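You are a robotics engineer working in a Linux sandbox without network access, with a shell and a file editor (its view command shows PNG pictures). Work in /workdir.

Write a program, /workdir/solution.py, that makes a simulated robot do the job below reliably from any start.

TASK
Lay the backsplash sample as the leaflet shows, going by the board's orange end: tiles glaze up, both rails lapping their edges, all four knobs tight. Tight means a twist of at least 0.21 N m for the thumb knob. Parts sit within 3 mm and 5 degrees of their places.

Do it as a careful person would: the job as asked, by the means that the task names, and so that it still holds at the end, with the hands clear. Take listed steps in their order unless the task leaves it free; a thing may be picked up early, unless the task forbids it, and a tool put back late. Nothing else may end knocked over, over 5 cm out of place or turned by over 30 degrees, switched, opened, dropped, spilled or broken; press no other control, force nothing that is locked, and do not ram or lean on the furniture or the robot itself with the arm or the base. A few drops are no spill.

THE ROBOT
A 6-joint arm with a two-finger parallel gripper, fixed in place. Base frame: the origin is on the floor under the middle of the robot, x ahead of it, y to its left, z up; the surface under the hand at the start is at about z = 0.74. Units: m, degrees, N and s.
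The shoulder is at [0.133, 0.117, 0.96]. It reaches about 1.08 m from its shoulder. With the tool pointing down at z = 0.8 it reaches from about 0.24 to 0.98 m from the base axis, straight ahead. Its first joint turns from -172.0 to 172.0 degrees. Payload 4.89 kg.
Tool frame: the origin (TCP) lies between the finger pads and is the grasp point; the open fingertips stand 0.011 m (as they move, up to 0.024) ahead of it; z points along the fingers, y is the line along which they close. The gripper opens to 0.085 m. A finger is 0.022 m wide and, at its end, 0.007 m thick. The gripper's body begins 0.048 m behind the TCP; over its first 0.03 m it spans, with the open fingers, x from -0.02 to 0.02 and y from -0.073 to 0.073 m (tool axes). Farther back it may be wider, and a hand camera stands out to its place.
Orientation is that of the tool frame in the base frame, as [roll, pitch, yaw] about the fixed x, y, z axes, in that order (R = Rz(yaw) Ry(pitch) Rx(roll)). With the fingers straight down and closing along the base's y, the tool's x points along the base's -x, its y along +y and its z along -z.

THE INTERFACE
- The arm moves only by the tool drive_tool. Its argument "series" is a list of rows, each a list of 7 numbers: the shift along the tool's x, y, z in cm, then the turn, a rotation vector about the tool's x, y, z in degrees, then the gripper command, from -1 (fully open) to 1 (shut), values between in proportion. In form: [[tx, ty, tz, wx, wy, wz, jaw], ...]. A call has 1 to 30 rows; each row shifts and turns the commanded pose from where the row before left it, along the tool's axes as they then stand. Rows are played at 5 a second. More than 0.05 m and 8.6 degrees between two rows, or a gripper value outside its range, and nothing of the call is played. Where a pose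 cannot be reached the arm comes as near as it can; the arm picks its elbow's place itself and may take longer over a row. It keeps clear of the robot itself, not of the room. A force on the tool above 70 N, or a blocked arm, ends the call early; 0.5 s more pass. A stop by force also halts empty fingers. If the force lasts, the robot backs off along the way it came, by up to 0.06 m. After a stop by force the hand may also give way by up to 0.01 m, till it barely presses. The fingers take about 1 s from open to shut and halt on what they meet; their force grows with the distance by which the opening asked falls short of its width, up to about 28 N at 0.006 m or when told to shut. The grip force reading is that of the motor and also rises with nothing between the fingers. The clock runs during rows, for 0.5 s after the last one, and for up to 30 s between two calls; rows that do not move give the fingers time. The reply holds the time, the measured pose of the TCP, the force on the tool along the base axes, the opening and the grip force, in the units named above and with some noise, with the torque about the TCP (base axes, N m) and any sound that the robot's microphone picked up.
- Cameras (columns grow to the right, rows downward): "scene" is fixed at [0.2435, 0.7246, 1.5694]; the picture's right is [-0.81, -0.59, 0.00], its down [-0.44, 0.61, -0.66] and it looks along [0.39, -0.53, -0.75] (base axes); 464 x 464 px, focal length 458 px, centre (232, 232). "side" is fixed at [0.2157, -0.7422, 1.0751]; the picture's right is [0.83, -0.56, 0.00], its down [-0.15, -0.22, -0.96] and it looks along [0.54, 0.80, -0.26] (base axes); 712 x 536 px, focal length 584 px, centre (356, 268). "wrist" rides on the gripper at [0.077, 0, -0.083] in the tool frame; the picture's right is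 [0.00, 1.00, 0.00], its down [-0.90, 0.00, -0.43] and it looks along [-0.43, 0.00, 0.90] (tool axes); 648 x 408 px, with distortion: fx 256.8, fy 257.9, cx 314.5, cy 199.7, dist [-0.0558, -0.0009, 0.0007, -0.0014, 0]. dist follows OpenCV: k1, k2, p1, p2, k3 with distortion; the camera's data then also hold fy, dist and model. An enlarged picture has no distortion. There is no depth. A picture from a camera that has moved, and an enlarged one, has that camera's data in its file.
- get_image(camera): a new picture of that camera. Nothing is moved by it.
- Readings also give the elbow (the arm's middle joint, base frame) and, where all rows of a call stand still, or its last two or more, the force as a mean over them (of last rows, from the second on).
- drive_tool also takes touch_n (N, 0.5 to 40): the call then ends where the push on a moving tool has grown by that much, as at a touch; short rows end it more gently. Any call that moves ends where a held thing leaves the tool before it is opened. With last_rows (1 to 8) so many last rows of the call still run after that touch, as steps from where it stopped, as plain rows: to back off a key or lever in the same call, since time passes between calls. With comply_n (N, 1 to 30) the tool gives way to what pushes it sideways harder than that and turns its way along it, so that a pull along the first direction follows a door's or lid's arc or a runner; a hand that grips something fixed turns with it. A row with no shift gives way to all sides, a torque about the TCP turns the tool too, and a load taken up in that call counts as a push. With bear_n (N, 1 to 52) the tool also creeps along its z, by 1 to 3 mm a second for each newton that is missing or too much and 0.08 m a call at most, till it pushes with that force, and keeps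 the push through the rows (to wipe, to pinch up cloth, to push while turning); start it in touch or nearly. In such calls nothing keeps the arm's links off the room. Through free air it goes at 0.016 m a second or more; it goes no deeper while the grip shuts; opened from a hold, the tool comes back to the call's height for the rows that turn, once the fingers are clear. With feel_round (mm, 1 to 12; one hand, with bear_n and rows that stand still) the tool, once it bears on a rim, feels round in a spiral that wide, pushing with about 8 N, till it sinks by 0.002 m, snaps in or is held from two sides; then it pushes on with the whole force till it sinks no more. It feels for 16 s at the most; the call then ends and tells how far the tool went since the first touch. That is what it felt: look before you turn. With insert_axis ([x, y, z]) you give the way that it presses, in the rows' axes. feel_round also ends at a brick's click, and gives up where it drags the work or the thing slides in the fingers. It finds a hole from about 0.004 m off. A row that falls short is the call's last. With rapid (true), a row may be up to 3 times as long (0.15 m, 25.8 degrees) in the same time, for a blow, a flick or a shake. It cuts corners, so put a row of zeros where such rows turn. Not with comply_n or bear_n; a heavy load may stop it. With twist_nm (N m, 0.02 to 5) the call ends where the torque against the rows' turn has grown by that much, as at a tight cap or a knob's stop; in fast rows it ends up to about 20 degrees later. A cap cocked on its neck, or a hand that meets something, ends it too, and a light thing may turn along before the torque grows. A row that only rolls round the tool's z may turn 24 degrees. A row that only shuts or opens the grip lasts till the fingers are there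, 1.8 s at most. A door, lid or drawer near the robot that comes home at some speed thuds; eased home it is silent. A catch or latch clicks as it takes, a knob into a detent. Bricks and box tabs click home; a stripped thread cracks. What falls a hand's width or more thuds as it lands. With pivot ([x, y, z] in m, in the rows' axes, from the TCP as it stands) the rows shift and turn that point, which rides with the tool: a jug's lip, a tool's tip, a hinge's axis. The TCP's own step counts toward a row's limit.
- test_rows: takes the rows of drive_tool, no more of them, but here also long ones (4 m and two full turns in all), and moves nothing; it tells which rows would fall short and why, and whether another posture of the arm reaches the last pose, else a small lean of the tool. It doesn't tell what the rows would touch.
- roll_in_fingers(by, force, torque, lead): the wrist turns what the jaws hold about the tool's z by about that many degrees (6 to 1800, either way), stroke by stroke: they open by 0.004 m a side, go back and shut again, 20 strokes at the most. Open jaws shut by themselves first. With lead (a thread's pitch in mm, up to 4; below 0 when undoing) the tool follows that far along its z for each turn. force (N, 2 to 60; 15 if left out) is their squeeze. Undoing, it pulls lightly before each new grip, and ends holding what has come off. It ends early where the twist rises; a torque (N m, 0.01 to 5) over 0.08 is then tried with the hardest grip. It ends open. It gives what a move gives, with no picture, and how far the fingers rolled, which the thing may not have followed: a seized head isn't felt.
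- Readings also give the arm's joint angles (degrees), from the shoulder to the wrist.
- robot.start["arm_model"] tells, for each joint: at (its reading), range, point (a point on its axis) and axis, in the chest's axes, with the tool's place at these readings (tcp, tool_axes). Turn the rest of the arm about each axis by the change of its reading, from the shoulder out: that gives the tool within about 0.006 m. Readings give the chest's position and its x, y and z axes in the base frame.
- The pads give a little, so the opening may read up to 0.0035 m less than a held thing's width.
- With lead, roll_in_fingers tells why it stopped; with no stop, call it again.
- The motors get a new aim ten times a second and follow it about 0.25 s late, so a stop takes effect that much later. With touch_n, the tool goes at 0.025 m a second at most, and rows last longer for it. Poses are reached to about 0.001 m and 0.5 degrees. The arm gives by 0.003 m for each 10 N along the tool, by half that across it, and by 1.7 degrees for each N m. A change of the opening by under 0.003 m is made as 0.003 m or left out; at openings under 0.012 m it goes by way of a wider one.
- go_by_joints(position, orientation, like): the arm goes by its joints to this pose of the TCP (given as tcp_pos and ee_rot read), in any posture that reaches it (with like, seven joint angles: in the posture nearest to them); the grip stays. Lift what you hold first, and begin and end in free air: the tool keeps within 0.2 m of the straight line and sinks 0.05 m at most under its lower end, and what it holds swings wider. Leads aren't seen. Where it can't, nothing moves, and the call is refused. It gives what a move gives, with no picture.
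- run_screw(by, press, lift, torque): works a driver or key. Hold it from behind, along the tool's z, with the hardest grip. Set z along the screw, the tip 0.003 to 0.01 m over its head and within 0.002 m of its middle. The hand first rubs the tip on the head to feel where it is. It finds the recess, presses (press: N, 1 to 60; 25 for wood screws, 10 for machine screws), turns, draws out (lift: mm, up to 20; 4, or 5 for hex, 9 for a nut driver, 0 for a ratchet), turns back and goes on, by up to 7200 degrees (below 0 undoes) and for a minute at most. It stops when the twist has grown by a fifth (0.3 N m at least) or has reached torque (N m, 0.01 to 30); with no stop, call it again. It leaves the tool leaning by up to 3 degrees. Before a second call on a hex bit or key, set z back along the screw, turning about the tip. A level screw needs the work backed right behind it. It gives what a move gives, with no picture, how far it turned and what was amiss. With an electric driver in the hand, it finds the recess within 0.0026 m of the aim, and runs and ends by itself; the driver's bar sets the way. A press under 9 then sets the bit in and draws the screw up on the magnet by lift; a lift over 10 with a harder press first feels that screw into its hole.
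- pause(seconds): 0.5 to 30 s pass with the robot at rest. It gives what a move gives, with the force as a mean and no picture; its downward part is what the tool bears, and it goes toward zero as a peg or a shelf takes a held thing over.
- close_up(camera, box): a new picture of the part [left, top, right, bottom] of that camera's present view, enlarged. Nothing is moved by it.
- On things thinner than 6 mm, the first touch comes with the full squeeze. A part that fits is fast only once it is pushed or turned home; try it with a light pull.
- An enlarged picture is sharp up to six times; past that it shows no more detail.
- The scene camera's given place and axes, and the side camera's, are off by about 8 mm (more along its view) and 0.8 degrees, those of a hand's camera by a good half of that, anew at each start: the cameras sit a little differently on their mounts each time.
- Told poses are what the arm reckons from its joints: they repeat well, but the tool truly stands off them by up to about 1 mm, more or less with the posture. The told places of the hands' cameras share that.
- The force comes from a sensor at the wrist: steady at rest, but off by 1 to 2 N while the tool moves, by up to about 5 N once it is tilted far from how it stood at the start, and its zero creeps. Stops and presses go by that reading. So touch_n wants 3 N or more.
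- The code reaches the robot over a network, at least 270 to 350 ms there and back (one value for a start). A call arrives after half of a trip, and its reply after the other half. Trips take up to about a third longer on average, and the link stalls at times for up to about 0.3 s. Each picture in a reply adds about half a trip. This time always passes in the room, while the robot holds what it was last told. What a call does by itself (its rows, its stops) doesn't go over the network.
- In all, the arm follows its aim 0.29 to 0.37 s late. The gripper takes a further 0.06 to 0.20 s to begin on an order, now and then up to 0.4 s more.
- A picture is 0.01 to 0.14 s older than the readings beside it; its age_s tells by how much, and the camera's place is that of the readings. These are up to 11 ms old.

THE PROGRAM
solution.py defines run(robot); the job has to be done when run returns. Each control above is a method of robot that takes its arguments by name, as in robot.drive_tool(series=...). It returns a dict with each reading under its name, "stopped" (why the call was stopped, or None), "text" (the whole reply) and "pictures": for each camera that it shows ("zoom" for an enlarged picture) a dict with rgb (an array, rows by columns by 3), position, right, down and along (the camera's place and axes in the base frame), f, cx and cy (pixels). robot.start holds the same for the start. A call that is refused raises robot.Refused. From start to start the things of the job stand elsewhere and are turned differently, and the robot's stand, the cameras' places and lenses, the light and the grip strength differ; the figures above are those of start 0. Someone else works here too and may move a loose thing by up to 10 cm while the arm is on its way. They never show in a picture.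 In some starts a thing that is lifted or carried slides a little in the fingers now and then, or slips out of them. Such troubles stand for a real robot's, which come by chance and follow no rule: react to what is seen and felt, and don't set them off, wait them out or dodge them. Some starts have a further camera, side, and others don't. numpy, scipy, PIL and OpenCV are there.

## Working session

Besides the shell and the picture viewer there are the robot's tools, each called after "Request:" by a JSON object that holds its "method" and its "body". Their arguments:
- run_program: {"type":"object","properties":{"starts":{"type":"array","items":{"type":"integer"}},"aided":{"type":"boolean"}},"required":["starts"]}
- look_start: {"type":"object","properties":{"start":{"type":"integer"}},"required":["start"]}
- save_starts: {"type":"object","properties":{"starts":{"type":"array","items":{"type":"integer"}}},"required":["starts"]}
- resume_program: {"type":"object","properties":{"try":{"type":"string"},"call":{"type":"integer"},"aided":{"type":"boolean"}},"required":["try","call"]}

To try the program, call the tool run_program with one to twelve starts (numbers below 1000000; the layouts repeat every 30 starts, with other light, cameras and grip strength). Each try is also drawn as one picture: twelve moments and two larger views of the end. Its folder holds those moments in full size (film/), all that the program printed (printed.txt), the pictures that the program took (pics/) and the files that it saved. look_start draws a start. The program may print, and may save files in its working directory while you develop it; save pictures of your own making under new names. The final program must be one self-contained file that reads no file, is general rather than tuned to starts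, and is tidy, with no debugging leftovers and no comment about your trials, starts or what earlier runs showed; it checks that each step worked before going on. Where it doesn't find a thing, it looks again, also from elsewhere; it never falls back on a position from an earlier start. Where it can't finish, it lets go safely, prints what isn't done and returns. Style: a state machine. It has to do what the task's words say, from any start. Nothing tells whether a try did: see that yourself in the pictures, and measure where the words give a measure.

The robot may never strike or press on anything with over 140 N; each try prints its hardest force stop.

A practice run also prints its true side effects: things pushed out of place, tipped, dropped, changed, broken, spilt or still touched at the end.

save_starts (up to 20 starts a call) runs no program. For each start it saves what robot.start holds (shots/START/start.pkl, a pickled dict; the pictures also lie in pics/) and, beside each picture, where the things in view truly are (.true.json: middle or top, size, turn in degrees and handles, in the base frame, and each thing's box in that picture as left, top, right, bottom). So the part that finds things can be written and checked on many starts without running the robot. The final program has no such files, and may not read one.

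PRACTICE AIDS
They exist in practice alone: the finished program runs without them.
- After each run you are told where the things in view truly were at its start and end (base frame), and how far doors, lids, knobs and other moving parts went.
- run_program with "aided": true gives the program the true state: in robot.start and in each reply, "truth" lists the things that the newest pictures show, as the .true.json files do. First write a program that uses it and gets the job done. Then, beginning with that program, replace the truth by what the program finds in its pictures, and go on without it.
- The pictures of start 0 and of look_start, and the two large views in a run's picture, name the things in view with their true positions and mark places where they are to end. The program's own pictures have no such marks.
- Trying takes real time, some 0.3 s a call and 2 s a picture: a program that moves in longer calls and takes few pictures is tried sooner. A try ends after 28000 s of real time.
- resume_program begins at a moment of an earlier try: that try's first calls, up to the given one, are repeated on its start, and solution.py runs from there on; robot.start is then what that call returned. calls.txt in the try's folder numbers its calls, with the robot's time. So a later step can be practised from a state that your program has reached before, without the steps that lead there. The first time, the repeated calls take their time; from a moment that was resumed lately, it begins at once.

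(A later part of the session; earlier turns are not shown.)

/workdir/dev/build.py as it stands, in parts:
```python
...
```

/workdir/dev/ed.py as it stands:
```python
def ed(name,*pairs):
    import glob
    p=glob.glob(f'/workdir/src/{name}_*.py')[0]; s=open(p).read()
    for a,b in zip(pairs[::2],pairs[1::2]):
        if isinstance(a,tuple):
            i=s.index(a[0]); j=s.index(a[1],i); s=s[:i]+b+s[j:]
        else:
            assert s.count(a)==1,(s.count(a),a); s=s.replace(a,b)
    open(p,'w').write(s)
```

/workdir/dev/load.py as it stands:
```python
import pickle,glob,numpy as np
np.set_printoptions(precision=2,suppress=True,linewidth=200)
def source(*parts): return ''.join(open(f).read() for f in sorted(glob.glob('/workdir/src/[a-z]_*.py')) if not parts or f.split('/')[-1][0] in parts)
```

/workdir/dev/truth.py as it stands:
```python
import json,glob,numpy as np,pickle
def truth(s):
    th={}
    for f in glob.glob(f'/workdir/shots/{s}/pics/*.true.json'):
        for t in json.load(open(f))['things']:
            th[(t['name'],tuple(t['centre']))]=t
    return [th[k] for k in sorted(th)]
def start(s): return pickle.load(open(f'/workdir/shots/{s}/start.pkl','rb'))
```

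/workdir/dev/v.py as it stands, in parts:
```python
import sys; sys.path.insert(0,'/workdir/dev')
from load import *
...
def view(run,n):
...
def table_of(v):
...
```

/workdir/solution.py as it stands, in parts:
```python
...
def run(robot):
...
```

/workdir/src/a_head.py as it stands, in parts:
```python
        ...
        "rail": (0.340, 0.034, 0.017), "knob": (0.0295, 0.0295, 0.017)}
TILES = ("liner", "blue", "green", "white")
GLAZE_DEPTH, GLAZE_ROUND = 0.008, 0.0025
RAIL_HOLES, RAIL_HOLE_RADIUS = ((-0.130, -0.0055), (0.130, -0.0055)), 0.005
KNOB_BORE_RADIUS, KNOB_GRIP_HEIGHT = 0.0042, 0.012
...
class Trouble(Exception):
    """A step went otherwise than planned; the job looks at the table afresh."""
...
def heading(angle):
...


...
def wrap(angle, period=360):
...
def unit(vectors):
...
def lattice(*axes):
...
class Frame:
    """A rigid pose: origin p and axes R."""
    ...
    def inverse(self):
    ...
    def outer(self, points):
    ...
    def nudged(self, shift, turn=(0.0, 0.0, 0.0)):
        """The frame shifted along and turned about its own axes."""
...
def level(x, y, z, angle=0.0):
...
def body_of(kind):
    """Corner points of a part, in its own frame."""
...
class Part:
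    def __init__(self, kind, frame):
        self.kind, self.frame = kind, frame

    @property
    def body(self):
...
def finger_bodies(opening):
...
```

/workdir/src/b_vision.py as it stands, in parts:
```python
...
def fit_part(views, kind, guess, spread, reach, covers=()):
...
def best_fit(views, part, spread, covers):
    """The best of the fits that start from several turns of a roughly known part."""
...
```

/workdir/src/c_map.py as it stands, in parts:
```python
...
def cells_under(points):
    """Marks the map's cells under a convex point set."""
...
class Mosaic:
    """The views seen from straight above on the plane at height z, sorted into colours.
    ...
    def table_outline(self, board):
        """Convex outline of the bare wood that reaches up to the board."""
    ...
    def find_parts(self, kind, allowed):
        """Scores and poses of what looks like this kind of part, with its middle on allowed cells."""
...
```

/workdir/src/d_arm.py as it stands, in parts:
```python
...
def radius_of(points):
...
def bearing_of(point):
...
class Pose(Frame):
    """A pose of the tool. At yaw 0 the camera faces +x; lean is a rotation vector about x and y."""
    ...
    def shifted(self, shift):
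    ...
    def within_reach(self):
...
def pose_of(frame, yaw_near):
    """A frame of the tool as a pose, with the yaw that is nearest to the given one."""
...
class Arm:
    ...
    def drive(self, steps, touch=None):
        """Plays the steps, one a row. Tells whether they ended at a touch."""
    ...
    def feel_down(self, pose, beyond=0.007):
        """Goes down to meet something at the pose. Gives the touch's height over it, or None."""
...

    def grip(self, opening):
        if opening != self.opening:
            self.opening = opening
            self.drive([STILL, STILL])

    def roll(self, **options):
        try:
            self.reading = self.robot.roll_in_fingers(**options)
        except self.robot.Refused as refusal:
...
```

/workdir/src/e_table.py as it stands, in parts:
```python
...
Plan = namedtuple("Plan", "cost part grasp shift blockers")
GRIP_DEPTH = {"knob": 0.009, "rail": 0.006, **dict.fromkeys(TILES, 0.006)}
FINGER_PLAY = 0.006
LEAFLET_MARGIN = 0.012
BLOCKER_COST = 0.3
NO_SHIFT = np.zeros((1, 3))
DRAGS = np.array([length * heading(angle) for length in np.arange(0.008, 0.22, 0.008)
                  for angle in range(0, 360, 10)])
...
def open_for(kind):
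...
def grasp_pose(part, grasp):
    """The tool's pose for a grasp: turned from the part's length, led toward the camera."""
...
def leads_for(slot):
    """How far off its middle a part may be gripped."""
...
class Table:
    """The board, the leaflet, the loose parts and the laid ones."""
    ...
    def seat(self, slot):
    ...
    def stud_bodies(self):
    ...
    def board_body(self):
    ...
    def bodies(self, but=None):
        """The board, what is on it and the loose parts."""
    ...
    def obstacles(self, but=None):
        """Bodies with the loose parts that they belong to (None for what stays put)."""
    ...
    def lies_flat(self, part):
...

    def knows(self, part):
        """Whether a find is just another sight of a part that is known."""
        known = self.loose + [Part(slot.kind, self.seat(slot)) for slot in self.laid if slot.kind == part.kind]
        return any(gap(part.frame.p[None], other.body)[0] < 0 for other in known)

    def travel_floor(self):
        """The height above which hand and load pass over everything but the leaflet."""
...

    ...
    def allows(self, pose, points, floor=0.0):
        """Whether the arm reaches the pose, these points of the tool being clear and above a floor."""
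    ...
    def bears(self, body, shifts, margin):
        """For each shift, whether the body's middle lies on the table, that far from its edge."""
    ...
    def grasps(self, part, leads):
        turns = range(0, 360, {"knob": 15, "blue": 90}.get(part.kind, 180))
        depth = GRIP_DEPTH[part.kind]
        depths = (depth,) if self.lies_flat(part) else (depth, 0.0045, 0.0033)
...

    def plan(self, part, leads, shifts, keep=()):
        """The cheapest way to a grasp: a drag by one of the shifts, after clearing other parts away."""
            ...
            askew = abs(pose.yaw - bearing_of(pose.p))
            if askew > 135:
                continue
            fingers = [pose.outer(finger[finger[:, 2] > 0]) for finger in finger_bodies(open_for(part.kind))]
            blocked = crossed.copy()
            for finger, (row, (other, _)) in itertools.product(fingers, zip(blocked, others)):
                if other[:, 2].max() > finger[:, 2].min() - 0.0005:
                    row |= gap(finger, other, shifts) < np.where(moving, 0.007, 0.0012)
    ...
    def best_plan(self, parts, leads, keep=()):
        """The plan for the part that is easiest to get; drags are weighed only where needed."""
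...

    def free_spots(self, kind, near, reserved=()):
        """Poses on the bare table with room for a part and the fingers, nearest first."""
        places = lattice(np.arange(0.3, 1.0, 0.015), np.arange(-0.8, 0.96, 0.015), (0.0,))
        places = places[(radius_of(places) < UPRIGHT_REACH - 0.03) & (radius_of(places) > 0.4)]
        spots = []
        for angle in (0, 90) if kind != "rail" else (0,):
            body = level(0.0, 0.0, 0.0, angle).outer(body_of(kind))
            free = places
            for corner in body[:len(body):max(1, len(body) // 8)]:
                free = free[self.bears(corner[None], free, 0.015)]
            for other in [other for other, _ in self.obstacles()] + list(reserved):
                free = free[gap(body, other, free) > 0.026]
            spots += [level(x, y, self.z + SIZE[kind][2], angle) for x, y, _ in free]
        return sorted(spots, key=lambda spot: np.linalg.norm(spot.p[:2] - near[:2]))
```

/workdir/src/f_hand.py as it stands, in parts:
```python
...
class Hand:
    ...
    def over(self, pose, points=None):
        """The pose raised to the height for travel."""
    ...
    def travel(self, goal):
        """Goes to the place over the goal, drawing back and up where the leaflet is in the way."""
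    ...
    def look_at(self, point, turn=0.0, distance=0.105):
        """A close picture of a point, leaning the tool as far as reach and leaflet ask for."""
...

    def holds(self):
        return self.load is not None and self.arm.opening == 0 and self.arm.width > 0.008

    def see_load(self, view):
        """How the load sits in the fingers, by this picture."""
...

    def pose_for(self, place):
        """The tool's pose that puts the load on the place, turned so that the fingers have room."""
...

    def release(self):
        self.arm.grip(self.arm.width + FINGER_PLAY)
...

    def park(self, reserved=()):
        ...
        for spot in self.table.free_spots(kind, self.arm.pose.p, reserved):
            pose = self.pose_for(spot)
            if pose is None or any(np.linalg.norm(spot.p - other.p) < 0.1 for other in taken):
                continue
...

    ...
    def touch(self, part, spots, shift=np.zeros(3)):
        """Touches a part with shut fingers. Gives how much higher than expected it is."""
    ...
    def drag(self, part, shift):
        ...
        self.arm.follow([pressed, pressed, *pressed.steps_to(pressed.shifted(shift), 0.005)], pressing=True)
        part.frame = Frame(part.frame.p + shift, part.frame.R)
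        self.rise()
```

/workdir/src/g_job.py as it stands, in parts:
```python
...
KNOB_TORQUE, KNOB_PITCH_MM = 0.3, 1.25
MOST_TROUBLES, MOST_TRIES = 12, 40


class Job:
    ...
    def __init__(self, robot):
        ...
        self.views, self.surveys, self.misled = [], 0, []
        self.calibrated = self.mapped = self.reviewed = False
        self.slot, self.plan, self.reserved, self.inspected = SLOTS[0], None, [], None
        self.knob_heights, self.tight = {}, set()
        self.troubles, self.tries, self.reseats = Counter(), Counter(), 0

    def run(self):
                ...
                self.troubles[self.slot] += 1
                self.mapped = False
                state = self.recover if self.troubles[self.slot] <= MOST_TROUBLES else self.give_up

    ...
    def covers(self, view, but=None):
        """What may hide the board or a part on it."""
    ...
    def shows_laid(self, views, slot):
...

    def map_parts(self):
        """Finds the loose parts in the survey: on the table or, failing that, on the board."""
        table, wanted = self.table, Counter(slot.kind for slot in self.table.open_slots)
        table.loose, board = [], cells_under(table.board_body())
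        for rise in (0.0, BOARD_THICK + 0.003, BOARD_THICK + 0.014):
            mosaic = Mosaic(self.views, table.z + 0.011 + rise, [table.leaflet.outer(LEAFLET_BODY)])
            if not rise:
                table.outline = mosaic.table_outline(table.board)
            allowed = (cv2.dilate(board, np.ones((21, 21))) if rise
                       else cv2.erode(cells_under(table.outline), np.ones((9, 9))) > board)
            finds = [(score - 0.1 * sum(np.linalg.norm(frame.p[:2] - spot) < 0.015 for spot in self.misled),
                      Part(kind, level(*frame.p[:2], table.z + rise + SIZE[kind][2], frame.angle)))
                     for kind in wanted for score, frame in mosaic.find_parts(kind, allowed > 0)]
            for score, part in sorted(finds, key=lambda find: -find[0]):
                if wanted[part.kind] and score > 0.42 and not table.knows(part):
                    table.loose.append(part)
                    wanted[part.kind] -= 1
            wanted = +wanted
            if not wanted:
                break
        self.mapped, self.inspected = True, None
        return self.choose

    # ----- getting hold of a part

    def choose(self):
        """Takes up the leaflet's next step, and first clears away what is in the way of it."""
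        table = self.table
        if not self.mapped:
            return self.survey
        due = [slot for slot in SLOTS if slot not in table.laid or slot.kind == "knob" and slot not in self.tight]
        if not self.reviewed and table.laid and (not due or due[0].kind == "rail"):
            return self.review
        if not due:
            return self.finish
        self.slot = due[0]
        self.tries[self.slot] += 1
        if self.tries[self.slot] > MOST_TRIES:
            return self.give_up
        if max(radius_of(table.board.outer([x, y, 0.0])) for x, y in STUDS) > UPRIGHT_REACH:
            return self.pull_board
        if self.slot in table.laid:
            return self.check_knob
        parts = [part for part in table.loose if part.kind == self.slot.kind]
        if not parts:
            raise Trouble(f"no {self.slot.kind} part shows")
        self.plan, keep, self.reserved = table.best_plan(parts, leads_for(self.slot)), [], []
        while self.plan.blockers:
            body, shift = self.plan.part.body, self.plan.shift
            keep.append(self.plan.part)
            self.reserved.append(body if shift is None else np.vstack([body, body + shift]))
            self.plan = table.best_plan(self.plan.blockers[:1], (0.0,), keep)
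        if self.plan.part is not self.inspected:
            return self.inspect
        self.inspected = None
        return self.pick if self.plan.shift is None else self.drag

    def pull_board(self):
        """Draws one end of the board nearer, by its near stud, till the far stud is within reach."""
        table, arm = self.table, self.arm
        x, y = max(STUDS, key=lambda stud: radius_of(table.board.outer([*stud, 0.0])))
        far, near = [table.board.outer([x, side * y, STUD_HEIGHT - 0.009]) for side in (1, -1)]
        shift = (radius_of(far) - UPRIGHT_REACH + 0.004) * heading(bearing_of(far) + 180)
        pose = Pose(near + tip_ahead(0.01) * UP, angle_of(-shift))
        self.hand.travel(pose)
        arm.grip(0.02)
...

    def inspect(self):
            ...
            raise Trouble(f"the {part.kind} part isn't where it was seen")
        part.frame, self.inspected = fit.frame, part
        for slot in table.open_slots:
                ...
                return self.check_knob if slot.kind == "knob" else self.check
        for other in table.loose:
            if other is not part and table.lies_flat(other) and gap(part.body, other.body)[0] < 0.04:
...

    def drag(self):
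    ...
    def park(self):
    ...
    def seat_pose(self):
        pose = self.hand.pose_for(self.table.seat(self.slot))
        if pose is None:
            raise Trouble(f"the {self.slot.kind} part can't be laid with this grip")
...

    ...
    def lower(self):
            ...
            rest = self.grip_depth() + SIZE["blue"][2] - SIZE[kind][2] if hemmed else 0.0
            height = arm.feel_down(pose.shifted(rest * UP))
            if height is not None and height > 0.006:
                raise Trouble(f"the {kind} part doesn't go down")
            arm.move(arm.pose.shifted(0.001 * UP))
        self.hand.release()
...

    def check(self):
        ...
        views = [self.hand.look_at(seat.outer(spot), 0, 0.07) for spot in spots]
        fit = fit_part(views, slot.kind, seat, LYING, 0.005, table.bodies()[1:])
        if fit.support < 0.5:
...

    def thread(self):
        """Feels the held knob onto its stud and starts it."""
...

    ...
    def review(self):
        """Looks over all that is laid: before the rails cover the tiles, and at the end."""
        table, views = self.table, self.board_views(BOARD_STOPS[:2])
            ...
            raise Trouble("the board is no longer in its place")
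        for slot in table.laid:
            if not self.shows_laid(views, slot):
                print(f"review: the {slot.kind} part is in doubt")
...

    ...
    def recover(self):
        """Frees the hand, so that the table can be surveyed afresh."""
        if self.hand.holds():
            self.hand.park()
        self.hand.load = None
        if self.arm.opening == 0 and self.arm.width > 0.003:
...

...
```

View /workdir/runs/014_start61/probe.png

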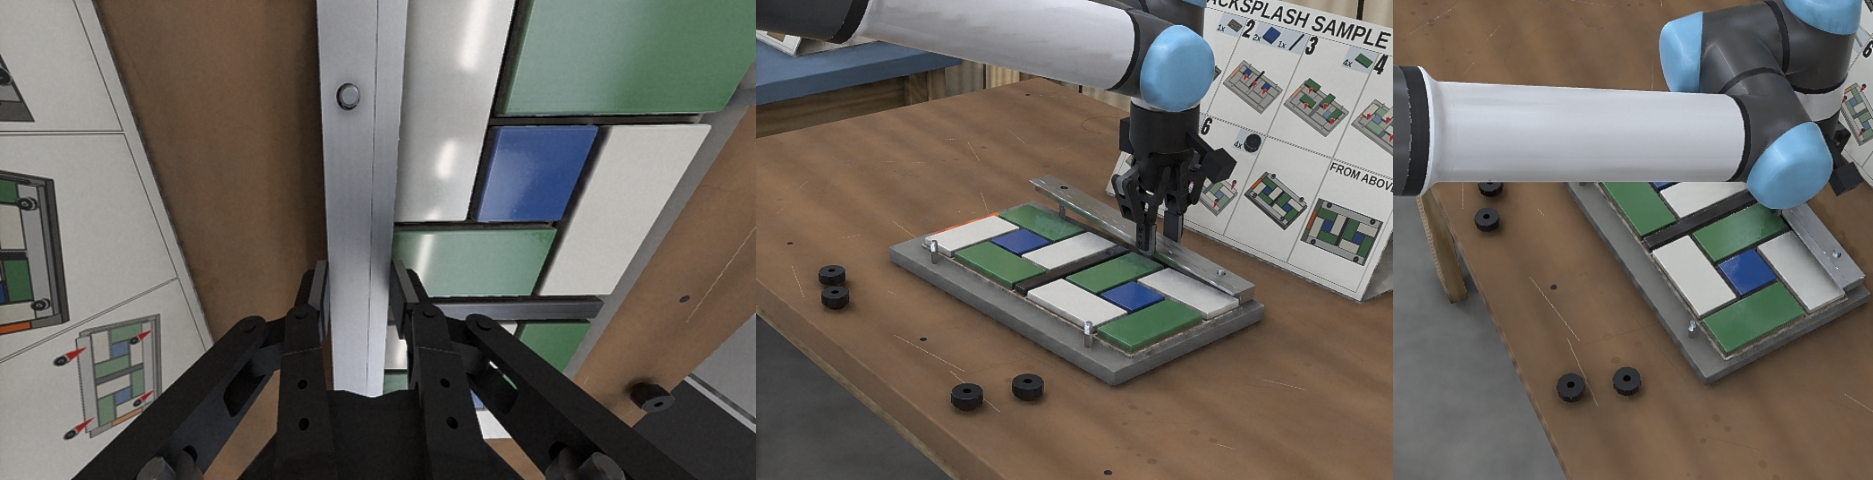

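```bash
cd /workdir && cat > /tmp/e1.py <<'E'
import sys; sys.path.insert(0,'/workdir/dev')
from ed import ed
ed('a','''TILES = ("liner", "blue", "green", "white")
''','''TILES = ("liner", "blue", "green", "white")
SAME_AFTER = {"knob": 15, "blue": 90, "liner": 180, "green": 180, "white": 180, "rail": 360}  # turns
''')
ed('d','''    def grip(self, opening):
        if opening != self.opening:
            self.opening = opening
            self.drive([STILL, STILL])
''','''    def grip(self, opening):
        if opening != self.opening:
            self.opening = opening
            self.drive([STILL, STILL])

    def wait(self, seconds):
        self.drive([STILL] * round(5 * seconds))
''')
ed('e','''BLOCKER_COST = 0.3
''','''BLOCKER_COST = 0.3
LEAST_ROOM, AMPLE_ROOM = 0.006, 0.026
''',
('    def knows(self, part):','    def travel_floor'),'''    def knows(self, part, stacked):
        """Whether a find is just another sight of a known part; if stacked, of one of its kind."""
        known = [other for other in self.loose if other.kind == part.kind or not stacked]
        known += [Part(slot.kind, self.seat(slot)) for slot in self.laid if slot.kind == part.kind]
        return any(gap(part.frame.p[None], other.body)[0] < 0 for other in known)

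    def slot_under(self, part):
        """The open slot that a loose part nearly lies in, if any."""
        for slot in self.open_slots:
            off = self.seat(slot).inverse() @ part.frame
            if (slot.kind == part.kind and np.linalg.norm(off.p[:2]) < 0.007 and abs(off.p[2]) < 0.015
                    and abs(wrap(off.angle, SAME_AFTER[slot.kind])) < 8):
                return slot
        return None

''',
'''        turns = range(0, 360, {"knob": 15, "blue": 90}.get(part.kind, 180))
''','''        turns = range(0, 360, min(180, SAME_AFTER[part.kind]))
''',
'''            if askew > 135:
                continue
            fingers = [pose.outer(finger[finger[:, 2] > 0]) for finger in finger_bodies(open_for(part.kind))]
''','''            fingers = [pose.outer(finger[finger[:, 2] > 0]) for finger in finger_bodies(open_for(part.kind))]
            if askew > 135 or np.vstack(fingers)[:, 2].min() < self.z + 0.001:
                continue
''',
('    def free_spots(','\n\n\n'),'''    def free_spots(self, kind, near, reserved=()):
        """Poses for a part on the bare table: the nearer and the roomier, the earlier."""
        places = lattice(np.arange(0.3, 1.0, 0.012), np.arange(-0.8, 0.96, 0.012), (0.0,))
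        places = places[(radius_of(places) < UPRIGHT_REACH - 0.03) & (radius_of(places) > 0.4)]
        spots = []
        for angle in range(0, 180, {"knob": 180, "blue": 180, "rail": 15}.get(kind, 90)):
            body, free = level(0.0, 0.0, 0.0, angle).outer(body_of(kind)), places
            for corner in body[body[:, 2] == 0][::6 if kind == "knob" else 1]:
                free = free[self.bears(corner[None], free, 0.015)]
            room = np.full(len(free), AMPLE_ROOM)
            for other in [other for other, _ in self.obstacles()] + list(reserved):
                room = np.minimum(room, gap(body, other, free))
                free, room = free[room > LEAST_ROOM], room[room > LEAST_ROOM]
            costs = np.linalg.norm(free[:, :2] - near[:2], axis=1) + 30 * (AMPLE_ROOM - room)
            spots += [(cost, x, y, angle) for cost, (x, y, _) in zip(costs, free)]
        return (level(x, y, self.z + SIZE[kind][2], angle) for _, x, y, angle in sorted(spots))''')
ed('f',('    def holds(self):','    def see_load'),'''    def holds(self):
        return self.load is not None and self.arm.opening == 0 and self.arm.width > 0.008

''',
('    def pose_for(','    def release'),'''    def pose_for(self, place, period, bodies):
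        """The tool's pose that puts the load on the place, turned so that the fingers clear the bodies."""
        points, bearing = self.points(), bearing_of(place.p)
        poses = [pose_of(place.nudged(np.zeros(3), turn * UP) @ self.load.frame.inverse(), bearing)
                 for turn in range(0, 360, period)]
        for pose in sorted(poses, key=lambda pose: abs(pose.yaw - bearing)):
            fingers = [pose.outer(finger) for finger in finger_bodies(open_for(self.load.kind))]
            if (all(self.table.allows(stop, points) for stop in (pose, self.over(pose)))
                    and all(gap(finger, body)[0] > 0.001 for finger in fingers for body in bodies)):
                return pose
        return None

''',
'''            pose = self.pose_for(spot)
''','''            pose = self.pose_for(spot, min(180, SAME_AFTER[kind]), self.table.bodies())
''')
ed('g',
'''MOST_TROUBLES, MOST_TRIES = 12, 40
''','''MOST_TROUBLES, MOST_TRIES, MOST_RESEATS = 12, 40, 5
# Where loose parts are sought: how high they lie over the table, and whether on the board.
LEVELS = [(0.0, False), (BOARD_THICK + 0.003, True), (BOARD_THICK + 0.014, True), (0.015, False),
          (BOARD_THICK + STUD_HEIGHT, True)]
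''',
'''        self.calibrated = self.mapped = self.reviewed = False
''','''        self.calibrated = self.mapped = False
''',
'''        self.knob_heights, self.tight = {}, set()
''','''        self.tight, self.reviewed, self.doubts = set(), 0, []
''',
'''                self.mapped = False
                state = self.recover''','''                self.mapped, self.reviewed = False, 0
                state = self.recover''',
('    def map_parts(self):','    # ----- getting hold'),'''    def map_parts(self):
        """Finds the loose parts in the survey: on the table or, failing that, on top of something."""
        table, wanted = self.table, Counter(slot.kind for slot in self.table.open_slots)
        table.loose, board = [], cells_under(table.board_body())
        for rise, on_board in LEVELS:
            mosaic = Mosaic(self.views, table.z + 0.011 + rise, [table.leaflet.outer(LEAFLET_BODY)])
            if not rise:
                table.outline = mosaic.table_outline(table.board)
            allowed = (cv2.dilate(board, np.ones((21, 21))) if on_board
                       else cv2.erode(cells_under(table.outline), np.ones((9, 9))) > board)
            finds = [(score - 0.1 * sum(np.linalg.norm(frame.p[:2] - spot) < 0.015 for spot in self.misled),
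                      Part(kind, level(*frame.p[:2], table.z + rise + SIZE[kind][2], frame.angle)))
                     for kind in wanted for score, frame in mosaic.find_parts(kind, allowed > 0)]
            for score, part in sorted(finds, key=lambda find: -find[0]):
                if wanted[part.kind] and score > 0.42 and not table.knows(part, rise > 0):
                    table.loose.append(part)
                    wanted[part.kind] -= 1
            wanted = +wanted
            if not wanted:
                break
        self.mapped, self.inspected = True, None
        return self.choose

''',
('    def choose(self):','    def pull_board'),'''    def choose(self):
        """Takes up the leaflet's next step, once all that is laid has been found in order."""
        table = self.table
        if not self.mapped:
            return self.survey
        for part in table.loose:
            if table.slot_under(part) is not None and self.reseats < MOST_RESEATS:
                self.doubts.append(table.slot_under(part))
                table.loose.remove(part)
                break
        if self.doubts:
            self.slot = self.doubts.pop(0)
            return self.check_knob if self.slot.kind == "knob" else self.check
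        due = [slot for slot in SLOTS if slot not in table.laid or slot.kind == "knob" and slot not in self.tight]
        if self.reviewed != len(table.laid) and (not due or due[0].kind == "rail"):
            return self.review
        if not due:
            return self.finish
        self.slot = due[0]
        self.tries[self.slot] += 1
        if self.tries[self.slot] > MOST_TRIES:
            return self.give_up
        if max(radius_of(table.board.outer([x, y, 0.0])) for x, y in STUDS) > UPRIGHT_REACH:
            return self.pull_board
        return self.check_knob if self.slot in table.laid else self.make_plan

    def make_plan(self):
        """Picks the part to handle next: one that lies on something, one in the way, or the one due."""
        table, keep, self.reserved = self.table, [], []
        strays = sorted((part for part in table.loose if not table.lies_flat(part)),
                        key=lambda part: -part.frame.p[2])
        parts = strays[:1] or [part for part in table.loose if part.kind == self.slot.kind]
        if not parts:
            raise Trouble(f"no {self.slot.kind} part shows")
        if strays and strays[0] is not self.inspected:
            self.plan = Plan(0.0, strays[0], None, None, [])
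            return self.inspect
        if strays:
            self.reserved.append(table.board_body())
        self.plan = table.best_plan(parts, ANY_LEADS[parts[0].kind] if strays else leads_for(self.slot))
        while self.plan.blockers:
            body, shift, blocker = self.plan.part.body, self.plan.shift, self.plan.blockers[0]
            keep.append(self.plan.part)
            self.reserved.append(body if shift is None else np.vstack([body, body + shift]))
            self.plan = table.best_plan([blocker], ANY_LEADS[blocker.kind], keep)
        if not self.plan.part.measured:
            return self.inspect
        return self.pick if self.plan.shift is None else self.drag

''',
('        part.frame, self.inspected = fit.frame, part','        for other in table.loose:'),'''        part.frame, part.measured = fit.frame, True
''',
'''        pose = self.hand.pose_for(self.table.seat(self.slot))
''','''        pose = self.hand.pose_for(self.table.seat(self.slot), SAME_AFTER[self.slot.kind], self.table.stud_bodies())
''',
'''            height = arm.feel_down(pose.shifted(rest * UP))
            if height is not None and height > 0.006:
                raise Trouble(f"the {kind} part doesn't go down")
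''','''            for _ in range(3 if kind == "rail" else 1):  # a rail that binds on a stud takes another push
                height = arm.feel_down(pose.shifted(rest * UP)) or 0.0
                if height < 0.002:
                    break
            if height > 0.006:
                raise Trouble(f"the {kind} part doesn't go down")
''',
('        fit = fit_part(views, slot.kind, seat, LYING, 0.005, table.bodies()[1:])','    def thread'),'''        fit = fit_part(views, slot.kind, seat, LYING, 0.005, self.covers(views[0]))
        if fit.support < CONVINCING and slot.kind != "rail":
            fit = best_fit(views, Part(slot.kind, seat), LYING, self.covers(views[0]))
        self.reseats += 1
        if fit.support < 0.5:
            raise Trouble(f"the {slot.kind} part doesn't show in its seat")
        part, off = Part(slot.kind, fit.frame), (seat.p - fit.frame.p) * [1, 1, 0]
        height = max(self.hand.touch(part, [spot]) for spot in spots)
        if height < SEATED_HEIGHT and abs(off @ seat.R).max() < SEATED_SHIFT:
            table.laid.append(slot)
            self.reseats = 0
            return self.choose
        if slot.kind == "rail" or self.reseats >= MOST_RESEATS:
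            raise Trouble(f"the {slot.kind} part doesn't go into its seat")
        self.hand.drag(part, off + 0.002 * unit(off))
        return self.check

''',
('        for slot in table.laid:\n            if not self.shows_laid','        return self.choose'),'''        self.doubts = [slot for slot in table.laid if not self.shows_laid(views, slot)]
        self.reviewed = len(table.laid)
''',
'''        """Looks over all that is laid: before the rails cover the tiles, and at the end."""''',
'''        """Looks over all that is laid: before a rail covers the tiles' edges, and at the end."""''',
'''        if self.hand.holds():
            self.hand.park()
''','''        self.arm.wait(1.0)
        if self.hand.holds():
            self.hand.park()
''')
ed('g','''        if strays and strays[0] is not self.inspected:
            self.plan = Plan(0.0, strays[0], None, None, [])
            return self.inspect
''','''        if strays and not strays[0].measured:
            self.plan = Plan(0.0, strays[0], None, None, [])
            return self.inspect
''','''        self.mapped, self.inspected = True, None
''','''        self.mapped = True
''','''        self.slot, self.plan, self.reserved, self.inspected = SLOTS[0], None, [], None
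''','''        self.slot, self.plan, self.reserved = SLOTS[0], None, []
''')
ed('a','''        self.kind, self.frame = kind, frame
''','''        self.kind, self.frame = kind, frame
        self.measured = False  # whether the frame comes from close pictures
''')
ed('e','''FINGER_PLAY = 0.006
''','''ANY_LEADS = {"knob": (0.0,), "blue": (0.0, 0.01, -0.01), "rail": (0.0, 0.02, -0.02, 0.04, -0.04),
             **dict.fromkeys(("liner", "green", "white"), (0.0, 0.012, -0.012, 0.03, -0.03))}
FINGER_PLAY = 0.006
''')
ed('f','''        part.frame = Frame(part.frame.p + shift, part.frame.R)
''','''        part.frame, part.measured = Frame(part.frame.p + shift, part.frame.R), False
''')
E
python /tmp/e1.py && python dev/build.py && grep -n "inspected" src/*.py; sed -n '/def free_spots/,$p' src/e_table.py; python - <<'E'
import sys; sys.path.insert(0,'/workdir/dev')
from v import *
for r in sorted(glob.glob('/workdir/runs/01[0-3]*')):
    r=r.split('/')[-1]
    try: T=table_of(view(r,14))
    except Exception as e: print(r,e); continue
    if T.outline is None: continue
    o=T.outline; print(r,T.board.p[:2],round(T.board.angle),'x',o[:,0].min().round(2),o[:,0].max().round(2),'y',o[:,1].min().round(2),o[:,1].max().round(2),'leaf',T.leaflet.p[:2],len(T.loose))
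E
```

```text
1579 lines
    def free_spots(self, kind, near, reserved=()):
        """Poses for a part on the bare table: the nearer and the roomier, the earlier."""
        places = lattice(np.arange(0.3, 1.0, 0.012), np.arange(-0.8, 0.96, 0.012), (0.0,))
        places = places[(radius_of(places) < UPRIGHT_REACH - 0.03) & (radius_of(places) > 0.4)]
        spots = []
        for angle in range(0, 180, {"knob": 180, "blue": 180, "rail": 15}.get(kind, 90)):
            body, free = level(0.0, 0.0, 0.0, angle).outer(body_of(kind)), places
            for corner in body[body[:, 2] == 0][::6 if kind == "knob" else 1]:
                free = free[self.bears(corner[None], free, 0.015)]
            room = np.full(len(free), AMPLE_ROOM)
            for other in [other for other, _ in self.obstacles()] + list(reserved):
                room = np.minimum(room, gap(body, other, free))
                free, room = free[room > LEAST_ROOM], room[room > LEAST_ROOM]
            costs = np.linalg.norm(free[:, :2] - near[:2], axis=1) + 30 * (AMPLE_ROOM - room)
            spots += [(cost, x, y, angle) for cost, (x, y, _) in zip(costs, free)]
        return (level(x, y, self.z + SIZE[kind][2], angle) for _, x, y, angle in sorted(spots))


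010_start31 [Errno 2] No such file or directory: '/workdir/runs/010_start31/views/014.pkl'
010_start33 [Errno 2] No such file or directory: '/workdir/runs/010_start33/views/014.pkl'
010_start35 [Errno 2] No such file or directory: '/workdir/runs/010_start35/views/014.pkl'
010_start36 [Errno 2] No such file or directory: '/workdir/runs/010_start36/views/014.pkl'
010_start42 [Errno 2] No such file or directory: '/workdir/runs/010_start42/views/014.pkl'
010_start52 [Errno 2] No such file or directory: '/workdir/runs/010_start52/views/014.pkl'
010_start56 [Errno 2] No such file or directory: '/workdir/runs/010_start56/views/014.pkl'
010_start57 [Errno 2] No such file or directory: '/workdir/runs/010_start57/views/014.pkl'
011_start63 [0.7 0.1] 89 x 0.44 1.17 y -0.61 0.78 leaf [0.93 0.01] 17
011_start65 [0.85 0.04] -92 x 0.58 1.3 y -0.72 0.72 leaf [1.04 0.1 ] 17
011_start82 [0.88 0.13] -92 x 0.58 1.3 y -0.58 0.82 leaf [1.08 0.12] 17
012_start60 [0.78 0.08] -83 x 0.54 1.27 y -0.68 0.78 leaf [1.03 0.13] 17
012_start63 [0.7 0.1] 89 x 0.44 1.17 y -0.61 0.8 leaf [0.93 0.  ] 17
012_start65 [0.85 0.04] -92 x 0.58 1.3 y -0.71 0.72 leaf [1.05 0.1 ] 17
012_start82 [0.88 0.13] -92 x 0.58 1.3 y -0.62 0.82 leaf [1.08 0.12] 17
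013_start61 [0.81 0.04] -86 x 0.54 1.26 y -0.67 0.72 leaf [1.04 0.04] 17
013_start66 [0.86 0.04] -90 x 0.58 1.3 y -0.72 0.75 leaf [1.07 0.03] 17
013_start69 [0.83 0.14] -86 x 0.52 1.27 y -0.61 0.82 leaf [1.01 0.12] 17
013_start72 [ 0.84 -0.01] -87 x 0.58 1.3 y -0.75 0.68 leaf [ 1.04 -0.1 ] 17
013_start79 [0.85 0.06] -90 x 0.58 1.3 y -0.72 0.73 leaf [ 1.08 -0.04] 17
013_start88 [ 0.73 -0.02] -86 x 0.48 1.21 y -0.76 0.69 leaf [ 0.98 -0.1 ] 17
```

```bash
cd /workdir && cat > /tmp/e2.py <<'E'
import sys; sys.path.insert(0,'/workdir/dev')
from ed import ed
ed('g','''            self.misled.append(part.frame.p[:2])
            raise Trouble(f"the {part.kind} part isn't where it was seen")
''','''            self.misled.append(part.frame.p[:2])
            if table.lies_flat(part):
                raise Trouble(f"the {part.kind} part isn't where it was seen")
            table.loose.remove(part)
            return self.choose
''')
E
python /tmp/e2.py; cat > dev/sim.py <<'E'
# offline planner check: no vision, instant moves
import sys; sys.path.insert(0,'/workdir/dev')
from load import *
from truth import truth
import time
exec(source())
class FakeArm(Arm):
    def __init__(s): s.opening=WIDE_OPEN; s.pose=s.aim=Pose([.5,0,1.05],0); s.w=WIDE_OPEN; s.bad=0
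    width=property(lambda s:s.w); tool=property(lambda s:s.pose)
    def follow(s,poses,touch=None,pressing=False):
        s.bad+=sum(not p.within_reach() for p in poses); s.pose=poses[-1]; return False
    def grip(s,o): s.opening=s.w=o
    def wait(s,t): pass
    def feel_down(s,pose,beyond=0): s.pose=pose; return 0.0
    def look(s,box): return None
    def settle(s,*a): pass
class Sim(Job):
    def __init__(s,layout,seed):
        global Arm
        s.rng=rng=np.random.default_rng(seed*100+layout); s.ev=[]
        A=Arm; globals()['Arm']=lambda r:FakeArm(); Job.__init__(s,None); globals()['Arm']=A
        T=s.table
        for t in truth(layout):
            n=t['name']; x,y,_=t['centre']; a=t['yaw']+(90 if t['size'][1]>t['size'][0]*1.2 else 0)
            if 'board' in n: T.board=level(x,y,.76,a).nudged([.01,0,0]); continue
            k={'blac':'liner','blue':'blue','gree':'green','whit':'white','edge':'rail','thum':'knob'}[n[:4]]
            T.loose.append(Part(k,level(x,y,.74+SIZE[k][2],a+(180*rng.integers(2) if k=='rail' else 0))))
        bx,by=T.board.p[:2]; fx=min(bx-.27,min(p.body[:,0].min() for p in T.loose)-.01)
        T.outline=np.float32([[fx,by-.72],[fx+.72,by-.72],[fx+.72,by+.68],[fx,by+.68]])
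        for _ in range(200):
            T.leaflet=level(bx+rng.uniform(.18,.25),by+rng.uniform(-.1,.06),.74,rng.uniform(-8,8))
            if all(gap(T.leaflet.outer(LEAFLET_BODY),b)[0]>.01 for b in T.bodies()): break
        while sum(p.kind=='knob' for p in T.loose)<4:
            p=Part('knob',level(bx+rng.uniform(-.25,-.14),by+rng.uniform(-.2,0),.757))
            if all(gap(p.body,b)[0]>.02 for b in T.bodies()): T.loose.append(p)
        s.moves=sorted(rng.integers(0,6,3).tolist()) if seed else []
        s.calibrated=s.mapped=True
    def meddle(s):
        T=s.table
        for _ in range(200):
            p=T.loose[s.rng.integers(len(T.loose))]; d=s.rng.uniform(.04,.1)*heading(s.rng.uniform(0,360))
            q=Part(p.kind,Frame(p.frame.p+d,p.frame.R).nudged([0,0,0],s.rng.uniform(-20,20)*UP))
            if all(gap(q.body,b)[0]>.01 for b,_ in T.obstacles(p)) and all(T.bears(c[None],NO_SHIFT,0.0)[0] for c in q.body) and radius_of(q.frame.p)<max(.95,radius_of(p.frame.p)):
                p.frame=q.frame; return
    def survey(s): s.mapped=True; return s.choose
    def pull_board(s):
        T=s.table; x,y=max(STUDS,key=lambda st:radius_of(T.board.outer([*st,0.]))); far=T.board.outer([x,y,0])
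        T.board=Frame(T.board.p+(radius_of(far)-UPRIGHT_REACH+.004)*heading(bearing_of(far)+180),T.board.R); s.ev.append('pull'); return s.choose
    def review(s): s.reviewed=len(s.table.laid); return s.choose
    def inspect(s):
        p=s.plan.part
        for e in ((-.12,.12) if p.kind=='rail' else (0,)): s.hand.look_at(p.frame.outer([e,0,0]))
        p.measured=True; return s.choose
    def drag(s): s.ev.append('d'+s.plan.part.kind[0]); return Job.drag(s)
    def park(s): s.ev.append('P'+s.plan.part.kind[0]); return Job.park(s)
    def pick(s):
        p,g=s.plan.part,s.plan.grasp; s.hand.travel(grasp_pose(p,g)); s.arm.pose=grasp_pose(p,g); s.arm.opening=0; s.arm.w=SIZE[p.kind][1]
        s.hand.load=Part(p.kind,s.arm.pose.inverse()@p.frame); s.table.loose.remove(p)
        return s.park if s.reserved else s.align
    def align(s):
        s.hand.travel(s.seat_pose()); s.hand.release(); s.table.laid.append(s.slot); s.tight.add(s.slot)
        while s.moves and s.moves[0]<len(s.table.laid): s.moves.pop(0); s.meddle()
        return s.choose
    def finish(s): s.ev.append('OK')
    def give_up(s): s.ev.append('FAIL')
def one(a):
    import io,contextlib
    t=time.time(); J=Sim(*a); o=io.StringIO()
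    with contextlib.redirect_stdout(o): J.run()
    return a,J.ev[-12:],J.arm.bad,sorted(set(o.getvalue().splitlines())),round(time.time()-t)
if __name__=='__main__':
    from multiprocessing import Pool
    import os; print(os.cpu_count())
    jobs=[(l,s) for s in range(int(sys.argv[1]),int(sys.argv[2])) for l in range(30)]
    with Pool() as P:
        for a,ev,bad,msg,t in P.imap(one,jobs):
            if len(jobs)<=30 or msg or bad or ev[-1]!='OK': print(a,' '.join(ev),bad or '',msg or '',t,flush=True)
E
OMP_NUM_THREADS=1 OPENBLAS_NUM_THREADS=1 python dev/sim.py 0 1
```

```text
2
(0, 0) Pr db dg OK   3
(1, 0) Pr db Pr db OK   4
(2, 0) db db dw OK   2
(3, 0) db OK   2
(4, 0) db Pw db OK   2
(5, 0) pull Pg db Pw db dg dw OK   4
(6, 0) pull db Pg db dw OK   2
(7, 0) db Pr db dg dw OK   3
(8, 0) db OK   2
(9, 0) db db dg dw OK   3
(10, 0) db OK   2
(11, 0) db OK   2
(12, 0) Pg db Pw db dw OK   2
(13, 0) db dw OK   2
(14, 0) db OK   2
(15, 0) db dr OK   2
(16, 0) db db OK   2
(17, 0) db dw OK   1
(18, 0) Pr db dg dw OK   2
(19, 0) pull db Pr Pw db dw OK   3
(20, 0) db OK   1
(21, 0) db Pw db dw dr OK   2
(22, 0) dk dk dk dk dk dk dk dk dk dk dk FAIL  ["drag: the fingertips can't get at the knob part"] 27
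(23, 0) db OK   1
(24, 0) db dw OK   1
(25, 0) db Pr db dg dw OK   3
(26, 0) db dw OK   1
(27, 0) db db OK   2
(28, 0) db db dg dr OK   2
(29, 0) Pr db dw OK   2
```

```bash
cd /workdir && cat > /tmp/d.py <<'E'
import sys; sys.path.insert(0,'/workdir/dev')
import sim; from sim import *
J=Sim(int(sys.argv[1]),int(sys.argv[2]))
bp=sim.Table.best_plan
def b(s,*a):
    r=bp(s,*a); print(len(s.laid),r.part.kind,r.part.frame.p,round(r.cost,3),r.grasp,r.shift,[x.kind for x in r.blockers]); return r
sim.Table.best_plan=b
sim.MOST_TROUBLES=1
print([(p.kind,p.frame.p[:2].round(3).tolist(),round(p.frame.angle)) for p in J.table.loose],J.table.board.p,J.table.leaflet.p)
J.run(); print(J.ev)
E
python /tmp/d.py 22 0 | head -60
```

```text
[('liner', [0.677, 0.164], 89), ('blue', [0.957, -0.183], 120), ('blue', [0.962, 0.516], -75), ('rail', [0.805, -0.094], 180), ('rail', [0.807, 0.399], 178), ('green', [0.679, 0.5], -173), ('green', [0.684, 0.645], -35), ('green', [0.835, -0.164], -1), ('green', [0.959, -0.293], 87), ('knob', [0.628, 0.253], -126), ('knob', [0.641, 0.34], -88), ('white', [0.704, -0.205], -170), ('white', [0.731, -0.373], 165), ('white', [0.816, 0.61], 157), ('white', [0.829, 0.473], 4), ('knob', [0.721, 0.096], 0), ('knob', [0.633, 0.04], 0)] [0.88 0.13 0.76] [1.07 0.04 0.74]
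0 liner [0.68 0.16 0.75] 0.004 Grasp(turn=0, lead=0.0, depth=0.006) None []
0 liner [0.68 0.16 0.75] 0.004 Grasp(turn=0, lead=0.0, depth=0.006) None []
1 blue [ 0.96 -0.18  0.75] 0.076 Grasp(turn=270, lead=0.0, depth=0.006) [-0.02  0.02  0.  ] []
1 blue [ 0.96 -0.18  0.75] 0.076 Grasp(turn=270, lead=0.0, depth=0.006) [-0.02  0.02  0.  ] []
1 blue [ 0.94 -0.16  0.75] 0.002 Grasp(turn=270, lead=0.0, depth=0.006) None []
1 blue [ 0.94 -0.16  0.75] 0.002 Grasp(turn=270, lead=0.0, depth=0.006) None []
2 blue [0.96 0.52 0.75] 0.495 Grasp(turn=90, lead=0.0, depth=0.006) [-0.14 -0.05  0.  ] ['white']
2 white [0.83 0.47 0.75] 0.001 Grasp(turn=0, lead=0.0, depth=0.006) None []
2 blue [0.96 0.52 0.75] 0.495 Grasp(turn=90, lead=0.0, depth=0.006) [-0.14 -0.05  0.  ] ['white']
2 white [0.83 0.47 0.75] 0.001 Grasp(turn=0, lead=0.0, depth=0.006) None []
2 blue [0.96 0.52 0.75] 0.195 Grasp(turn=90, lead=0.0, depth=0.006) [-0.14 -0.05  0.  ] []
2 blue [0.96 0.52 0.75] 0.195 Grasp(turn=90, lead=0.0, depth=0.006) [-0.14 -0.05  0.  ] []
2 blue [0.83 0.47 0.75] 0.001 Grasp(turn=90, lead=0.0, depth=0.006) None []
2 blue [0.83 0.47 0.75] 0.001 Grasp(turn=90, lead=0.0, depth=0.006) None []
3 green [ 0.83 -0.16  0.75] 0.007 Grasp(turn=0, lead=-0.012, depth=0.006) None []
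3 green [ 0.83 -0.16  0.75] 0.007 Grasp(turn=0, lead=-0.012, depth=0.006) None []
4 green [0.68 0.5  0.75] 0.002 Grasp(turn=180, lead=0.0, depth=0.006) None []
4 green [0.68 0.5  0.75] 0.002 Grasp(turn=180, lead=0.0, depth=0.006) None []
5 green [0.68 0.65 0.75] 0.004 Grasp(turn=0, lead=0.0, depth=0.006) None []
5 green [0.68 0.65 0.75] 0.004 Grasp(turn=0, lead=0.0, depth=0.006) None []
6 green [ 0.96 -0.29  0.75] 0.102 Grasp(turn=180, lead=0.0, depth=0.006) [-0.05  0.02  0.  ] []
6 green [ 0.96 -0.29  0.75] 0.102 Grasp(turn=180, lead=0.0, depth=0.006) [-0.05  0.02  0.  ] []
6 green [ 0.91 -0.28  0.75] 0.004 Grasp(turn=180, lead=0.0, depth=0.006) None []
6 green [ 0.91 -0.28  0.75] 0.004 Grasp(turn=180, lead=0.0, depth=0.006) None []
7 white [ 0.73 -0.37  0.75] 0.001 Grasp(turn=180, lead=0.0, depth=0.006) None []
7 white [ 0.73 -0.37  0.75] 0.001 Grasp(turn=180, lead=0.0, depth=0.006) None []
8 white [ 0.7  -0.2   0.75] 0.001 Grasp(turn=180, lead=0.0, depth=0.006) None []
8 white [ 0.7  -0.2   0.75] 0.001 Grasp(turn=180, lead=0.0, depth=0.006) None []
9 white [0.65 0.15 0.75] 0.01 Grasp(turn=0, lead=-0.012, depth=0.006) None []
9 white [0.65 0.15 0.75] 0.01 Grasp(turn=0, lead=-0.012, depth=0.006) None []
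10 white [0.82 0.61 0.75] 0.131 Grasp(turn=180, lead=0.012, depth=0.006) [-0.06 -0.04  0.  ] []
10 white [0.82 0.61 0.75] 0.131 Grasp(turn=180, lead=0.012, depth=0.006) [-0.06 -0.04  0.  ] []
10 white [0.75 0.57 0.75] 0.003 Grasp(turn=180, lead=0.0, depth=0.006) None []
10 white [0.75 0.57 0.75] 0.003 Grasp(turn=180, lead=0.0, depth=0.006) None []
11 rail [0.81 0.4  0.76] 0.022 Grasp(turn=180, lead=0.04, depth=0.006) None []
11 rail [0.81 0.4  0.76] 0.022 Grasp(turn=180, lead=0.04, depth=0.006) None []
12 rail [ 0.81 -0.09  0.76] 0.086 Grasp(turn=180, lead=0.04, depth=0.006) [-0.01 -0.01  0.  ] []
12 rail [ 0.81 -0.09  0.76] 0.086 Grasp(turn=180, lead=0.04, depth=0.006) [-0.01 -0.01  0.  ] []
12 rail [ 0.8  -0.11  0.76] 0.02 Grasp(turn=180, lead=0.04, depth=0.006) None []
12 rail [ 0.8  -0.11  0.76] 0.02 Grasp(turn=180, lead=0.04, depth=0.006) None []
13 knob [0.63 0.25 0.76] 0.0 Grasp(turn=150, lead=0.0, depth=0.009) None []
13 knob [0.63 0.25 0.76] 0.0 Grasp(turn=150, lead=0.0, depth=0.009) None []
14 knob [0.64 0.34 0.76] 0.0 Grasp(turn=120, lead=0.0, depth=0.009) None []
14 knob [0.64 0.34 0.76] 0.0 Grasp(turn=120, lead=0.0, depth=0.009) None []
15 knob [0.63 0.04 0.76] 0.0 Grasp(turn=0, lead=0.0, depth=0.009) None []
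15 knob [0.63 0.04 0.76] 0.0 Grasp(turn=0, lead=0.0, depth=0.009) None []
16 knob [0.72 0.1  0.76] 0.074 Grasp(turn=0, lead=0.0, depth=0.009) [-0.02  0.01  0.  ] []
16 knob [0.72 0.1  0.76] 0.074 Grasp(turn=0, lead=0.0, depth=0.009) [-0.02  0.01  0.  ] []
drag: the fingertips can't get at the knob part
16 knob [0.72 0.1  0.76] 0.074 Grasp(turn=0, lead=0.0, depth=0.009) [-0.02  0.01  0.  ] []
drag: the fingertips can't get at the knob part
['pull', 'db', 'Pw', 'db', 'dg', 'dw', 'dr', 'dk', 'dk', 'FAIL']
```

```bash
cd /workdir && sed -i 's/if all(gap(p.body,b)\[0\]>.02 for b in T.bodies()): T.loose.append(p)/if all(gap(p.body,b)[0]>.02 for b in T.bodies()) and gap(p.body,T.board_body())[0]>.035: T.loose.append(p)/' dev/sim.py && time OMP_NUM_THREADS=1 OPENBLAS_NUM_THREADS=1 timeout 570 python dev/sim.py 1 9
```

```text
2
(6, 2) Pr Pr Pr Pr Pr Pr Pr Pr Pr Pr Pr FAIL  ['park: the table has no free spot'] 11
(0, 6) db db db db db db db db db db db FAIL  ["drag: the fingertips can't get at the blue part"] 6
(0, 8) db db db db db db db db db db db FAIL  ["drag: the fingertips can't get at the blue part"] 6
(6, 8) pull db Pr Pg db dw OK  ['park: the table has no free spot'] 3
real	4m40.865s
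user	9m3.220s
sys	0m2.392s
```

```bash
cd /workdir && cat >> /tmp/d.py <<'E'
T=J.table; im=np.full((800,1500,3),(82,120,165),'u1')
px=lambda p: np.stack([(0.85-p[:,1])*950,(1.3-p[:,0])*950],1).astype('i4')
cv2.polylines(im,[px(T.outline)],True,(0,0,0)); cv2.circle(im,tuple(px(SHOULDER[None])[0]),int(.91*950),(0,0,255))
for b,o in T.obstacles(): cv2.fillConvexPoly(im,cv2.convexHull(px(b)),{'blue':(200,80,30),'green':(60,160,60),'white':(255,255,255),'rail':(190,190,190)}.get(o.kind,(0,0,0)) if o else (120,120,120))
for b in J.reserved: cv2.polylines(im,[cv2.convexHull(px(b))],True,(0,255,255))
cv2.imwrite(f'/tmp/s{sys.argv[1]}_{sys.argv[2]}.png',cv2.resize(im,None,fx=.5,fy=.5))
E
python /tmp/d.py 6 2 | tail -8; python /tmp/d.py 0 6 | tail -6;  python /tmp/d.py 0 8 | tail -5; python -c "
import cv2,numpy as np
cv2.imwrite('/tmp/m.png',np.vstack([cv2.imread(f'/tmp/s{n}.png') for n in ('6_2','0_6','0_8')]))"
```

```text
2 rail [ 0.82 -0.2   0.76] 0.001 Grasp(turn=180, lead=0.0, depth=0.006) None []
park: the table has no free spot
2 blue [ 1.08 -0.26  0.75] 0.519 Grasp(turn=0, lead=0.0, depth=0.006) [-0.16  0.06  0.  ] ['rail']
2 rail [ 0.82 -0.2   0.76] 0.001 Grasp(turn=0, lead=0.0, depth=0.006) None []
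2 blue [ 1.08 -0.26  0.75] 0.519 Grasp(turn=0, lead=0.0, depth=0.006) [-0.16  0.06  0.  ] ['rail']
2 rail [ 0.82 -0.2   0.76] 0.001 Grasp(turn=0, lead=0.0, depth=0.006) None []
park: the table has no free spot
['pull', 'db', 'Pr', 'Pr', 'FAIL']
2 blue [1.03 0.39 0.75] 0.21 Grasp(turn=270, lead=0.0, depth=0.006) [-0.16 -0.03  0.  ] []
2 blue [1.03 0.39 0.75] 0.21 Grasp(turn=270, lead=0.0, depth=0.006) [-0.16 -0.03  0.  ] []
drag: the fingertips can't get at the blue part
2 blue [1.03 0.39 0.75] 0.21 Grasp(turn=270, lead=0.0, depth=0.006) [-0.16 -0.03  0.  ] []
drag: the fingertips can't get at the blue part
['Pr', 'db', 'db', 'FAIL']
2 blue [1.03 0.39 0.75] 0.21 Grasp(turn=270, lead=0.0, depth=0.006) [-0.16 -0.03  0.  ] []
drag: the fingertips can't get at the blue part
2 blue [1.03 0.39 0.75] 0.21 Grasp(turn=270, lead=0.0, depth=0.006) [-0.16 -0.03  0.  ] []
drag: the fingertips can't get at the blue part
['Pr', 'db', 'db', 'FAIL']
```

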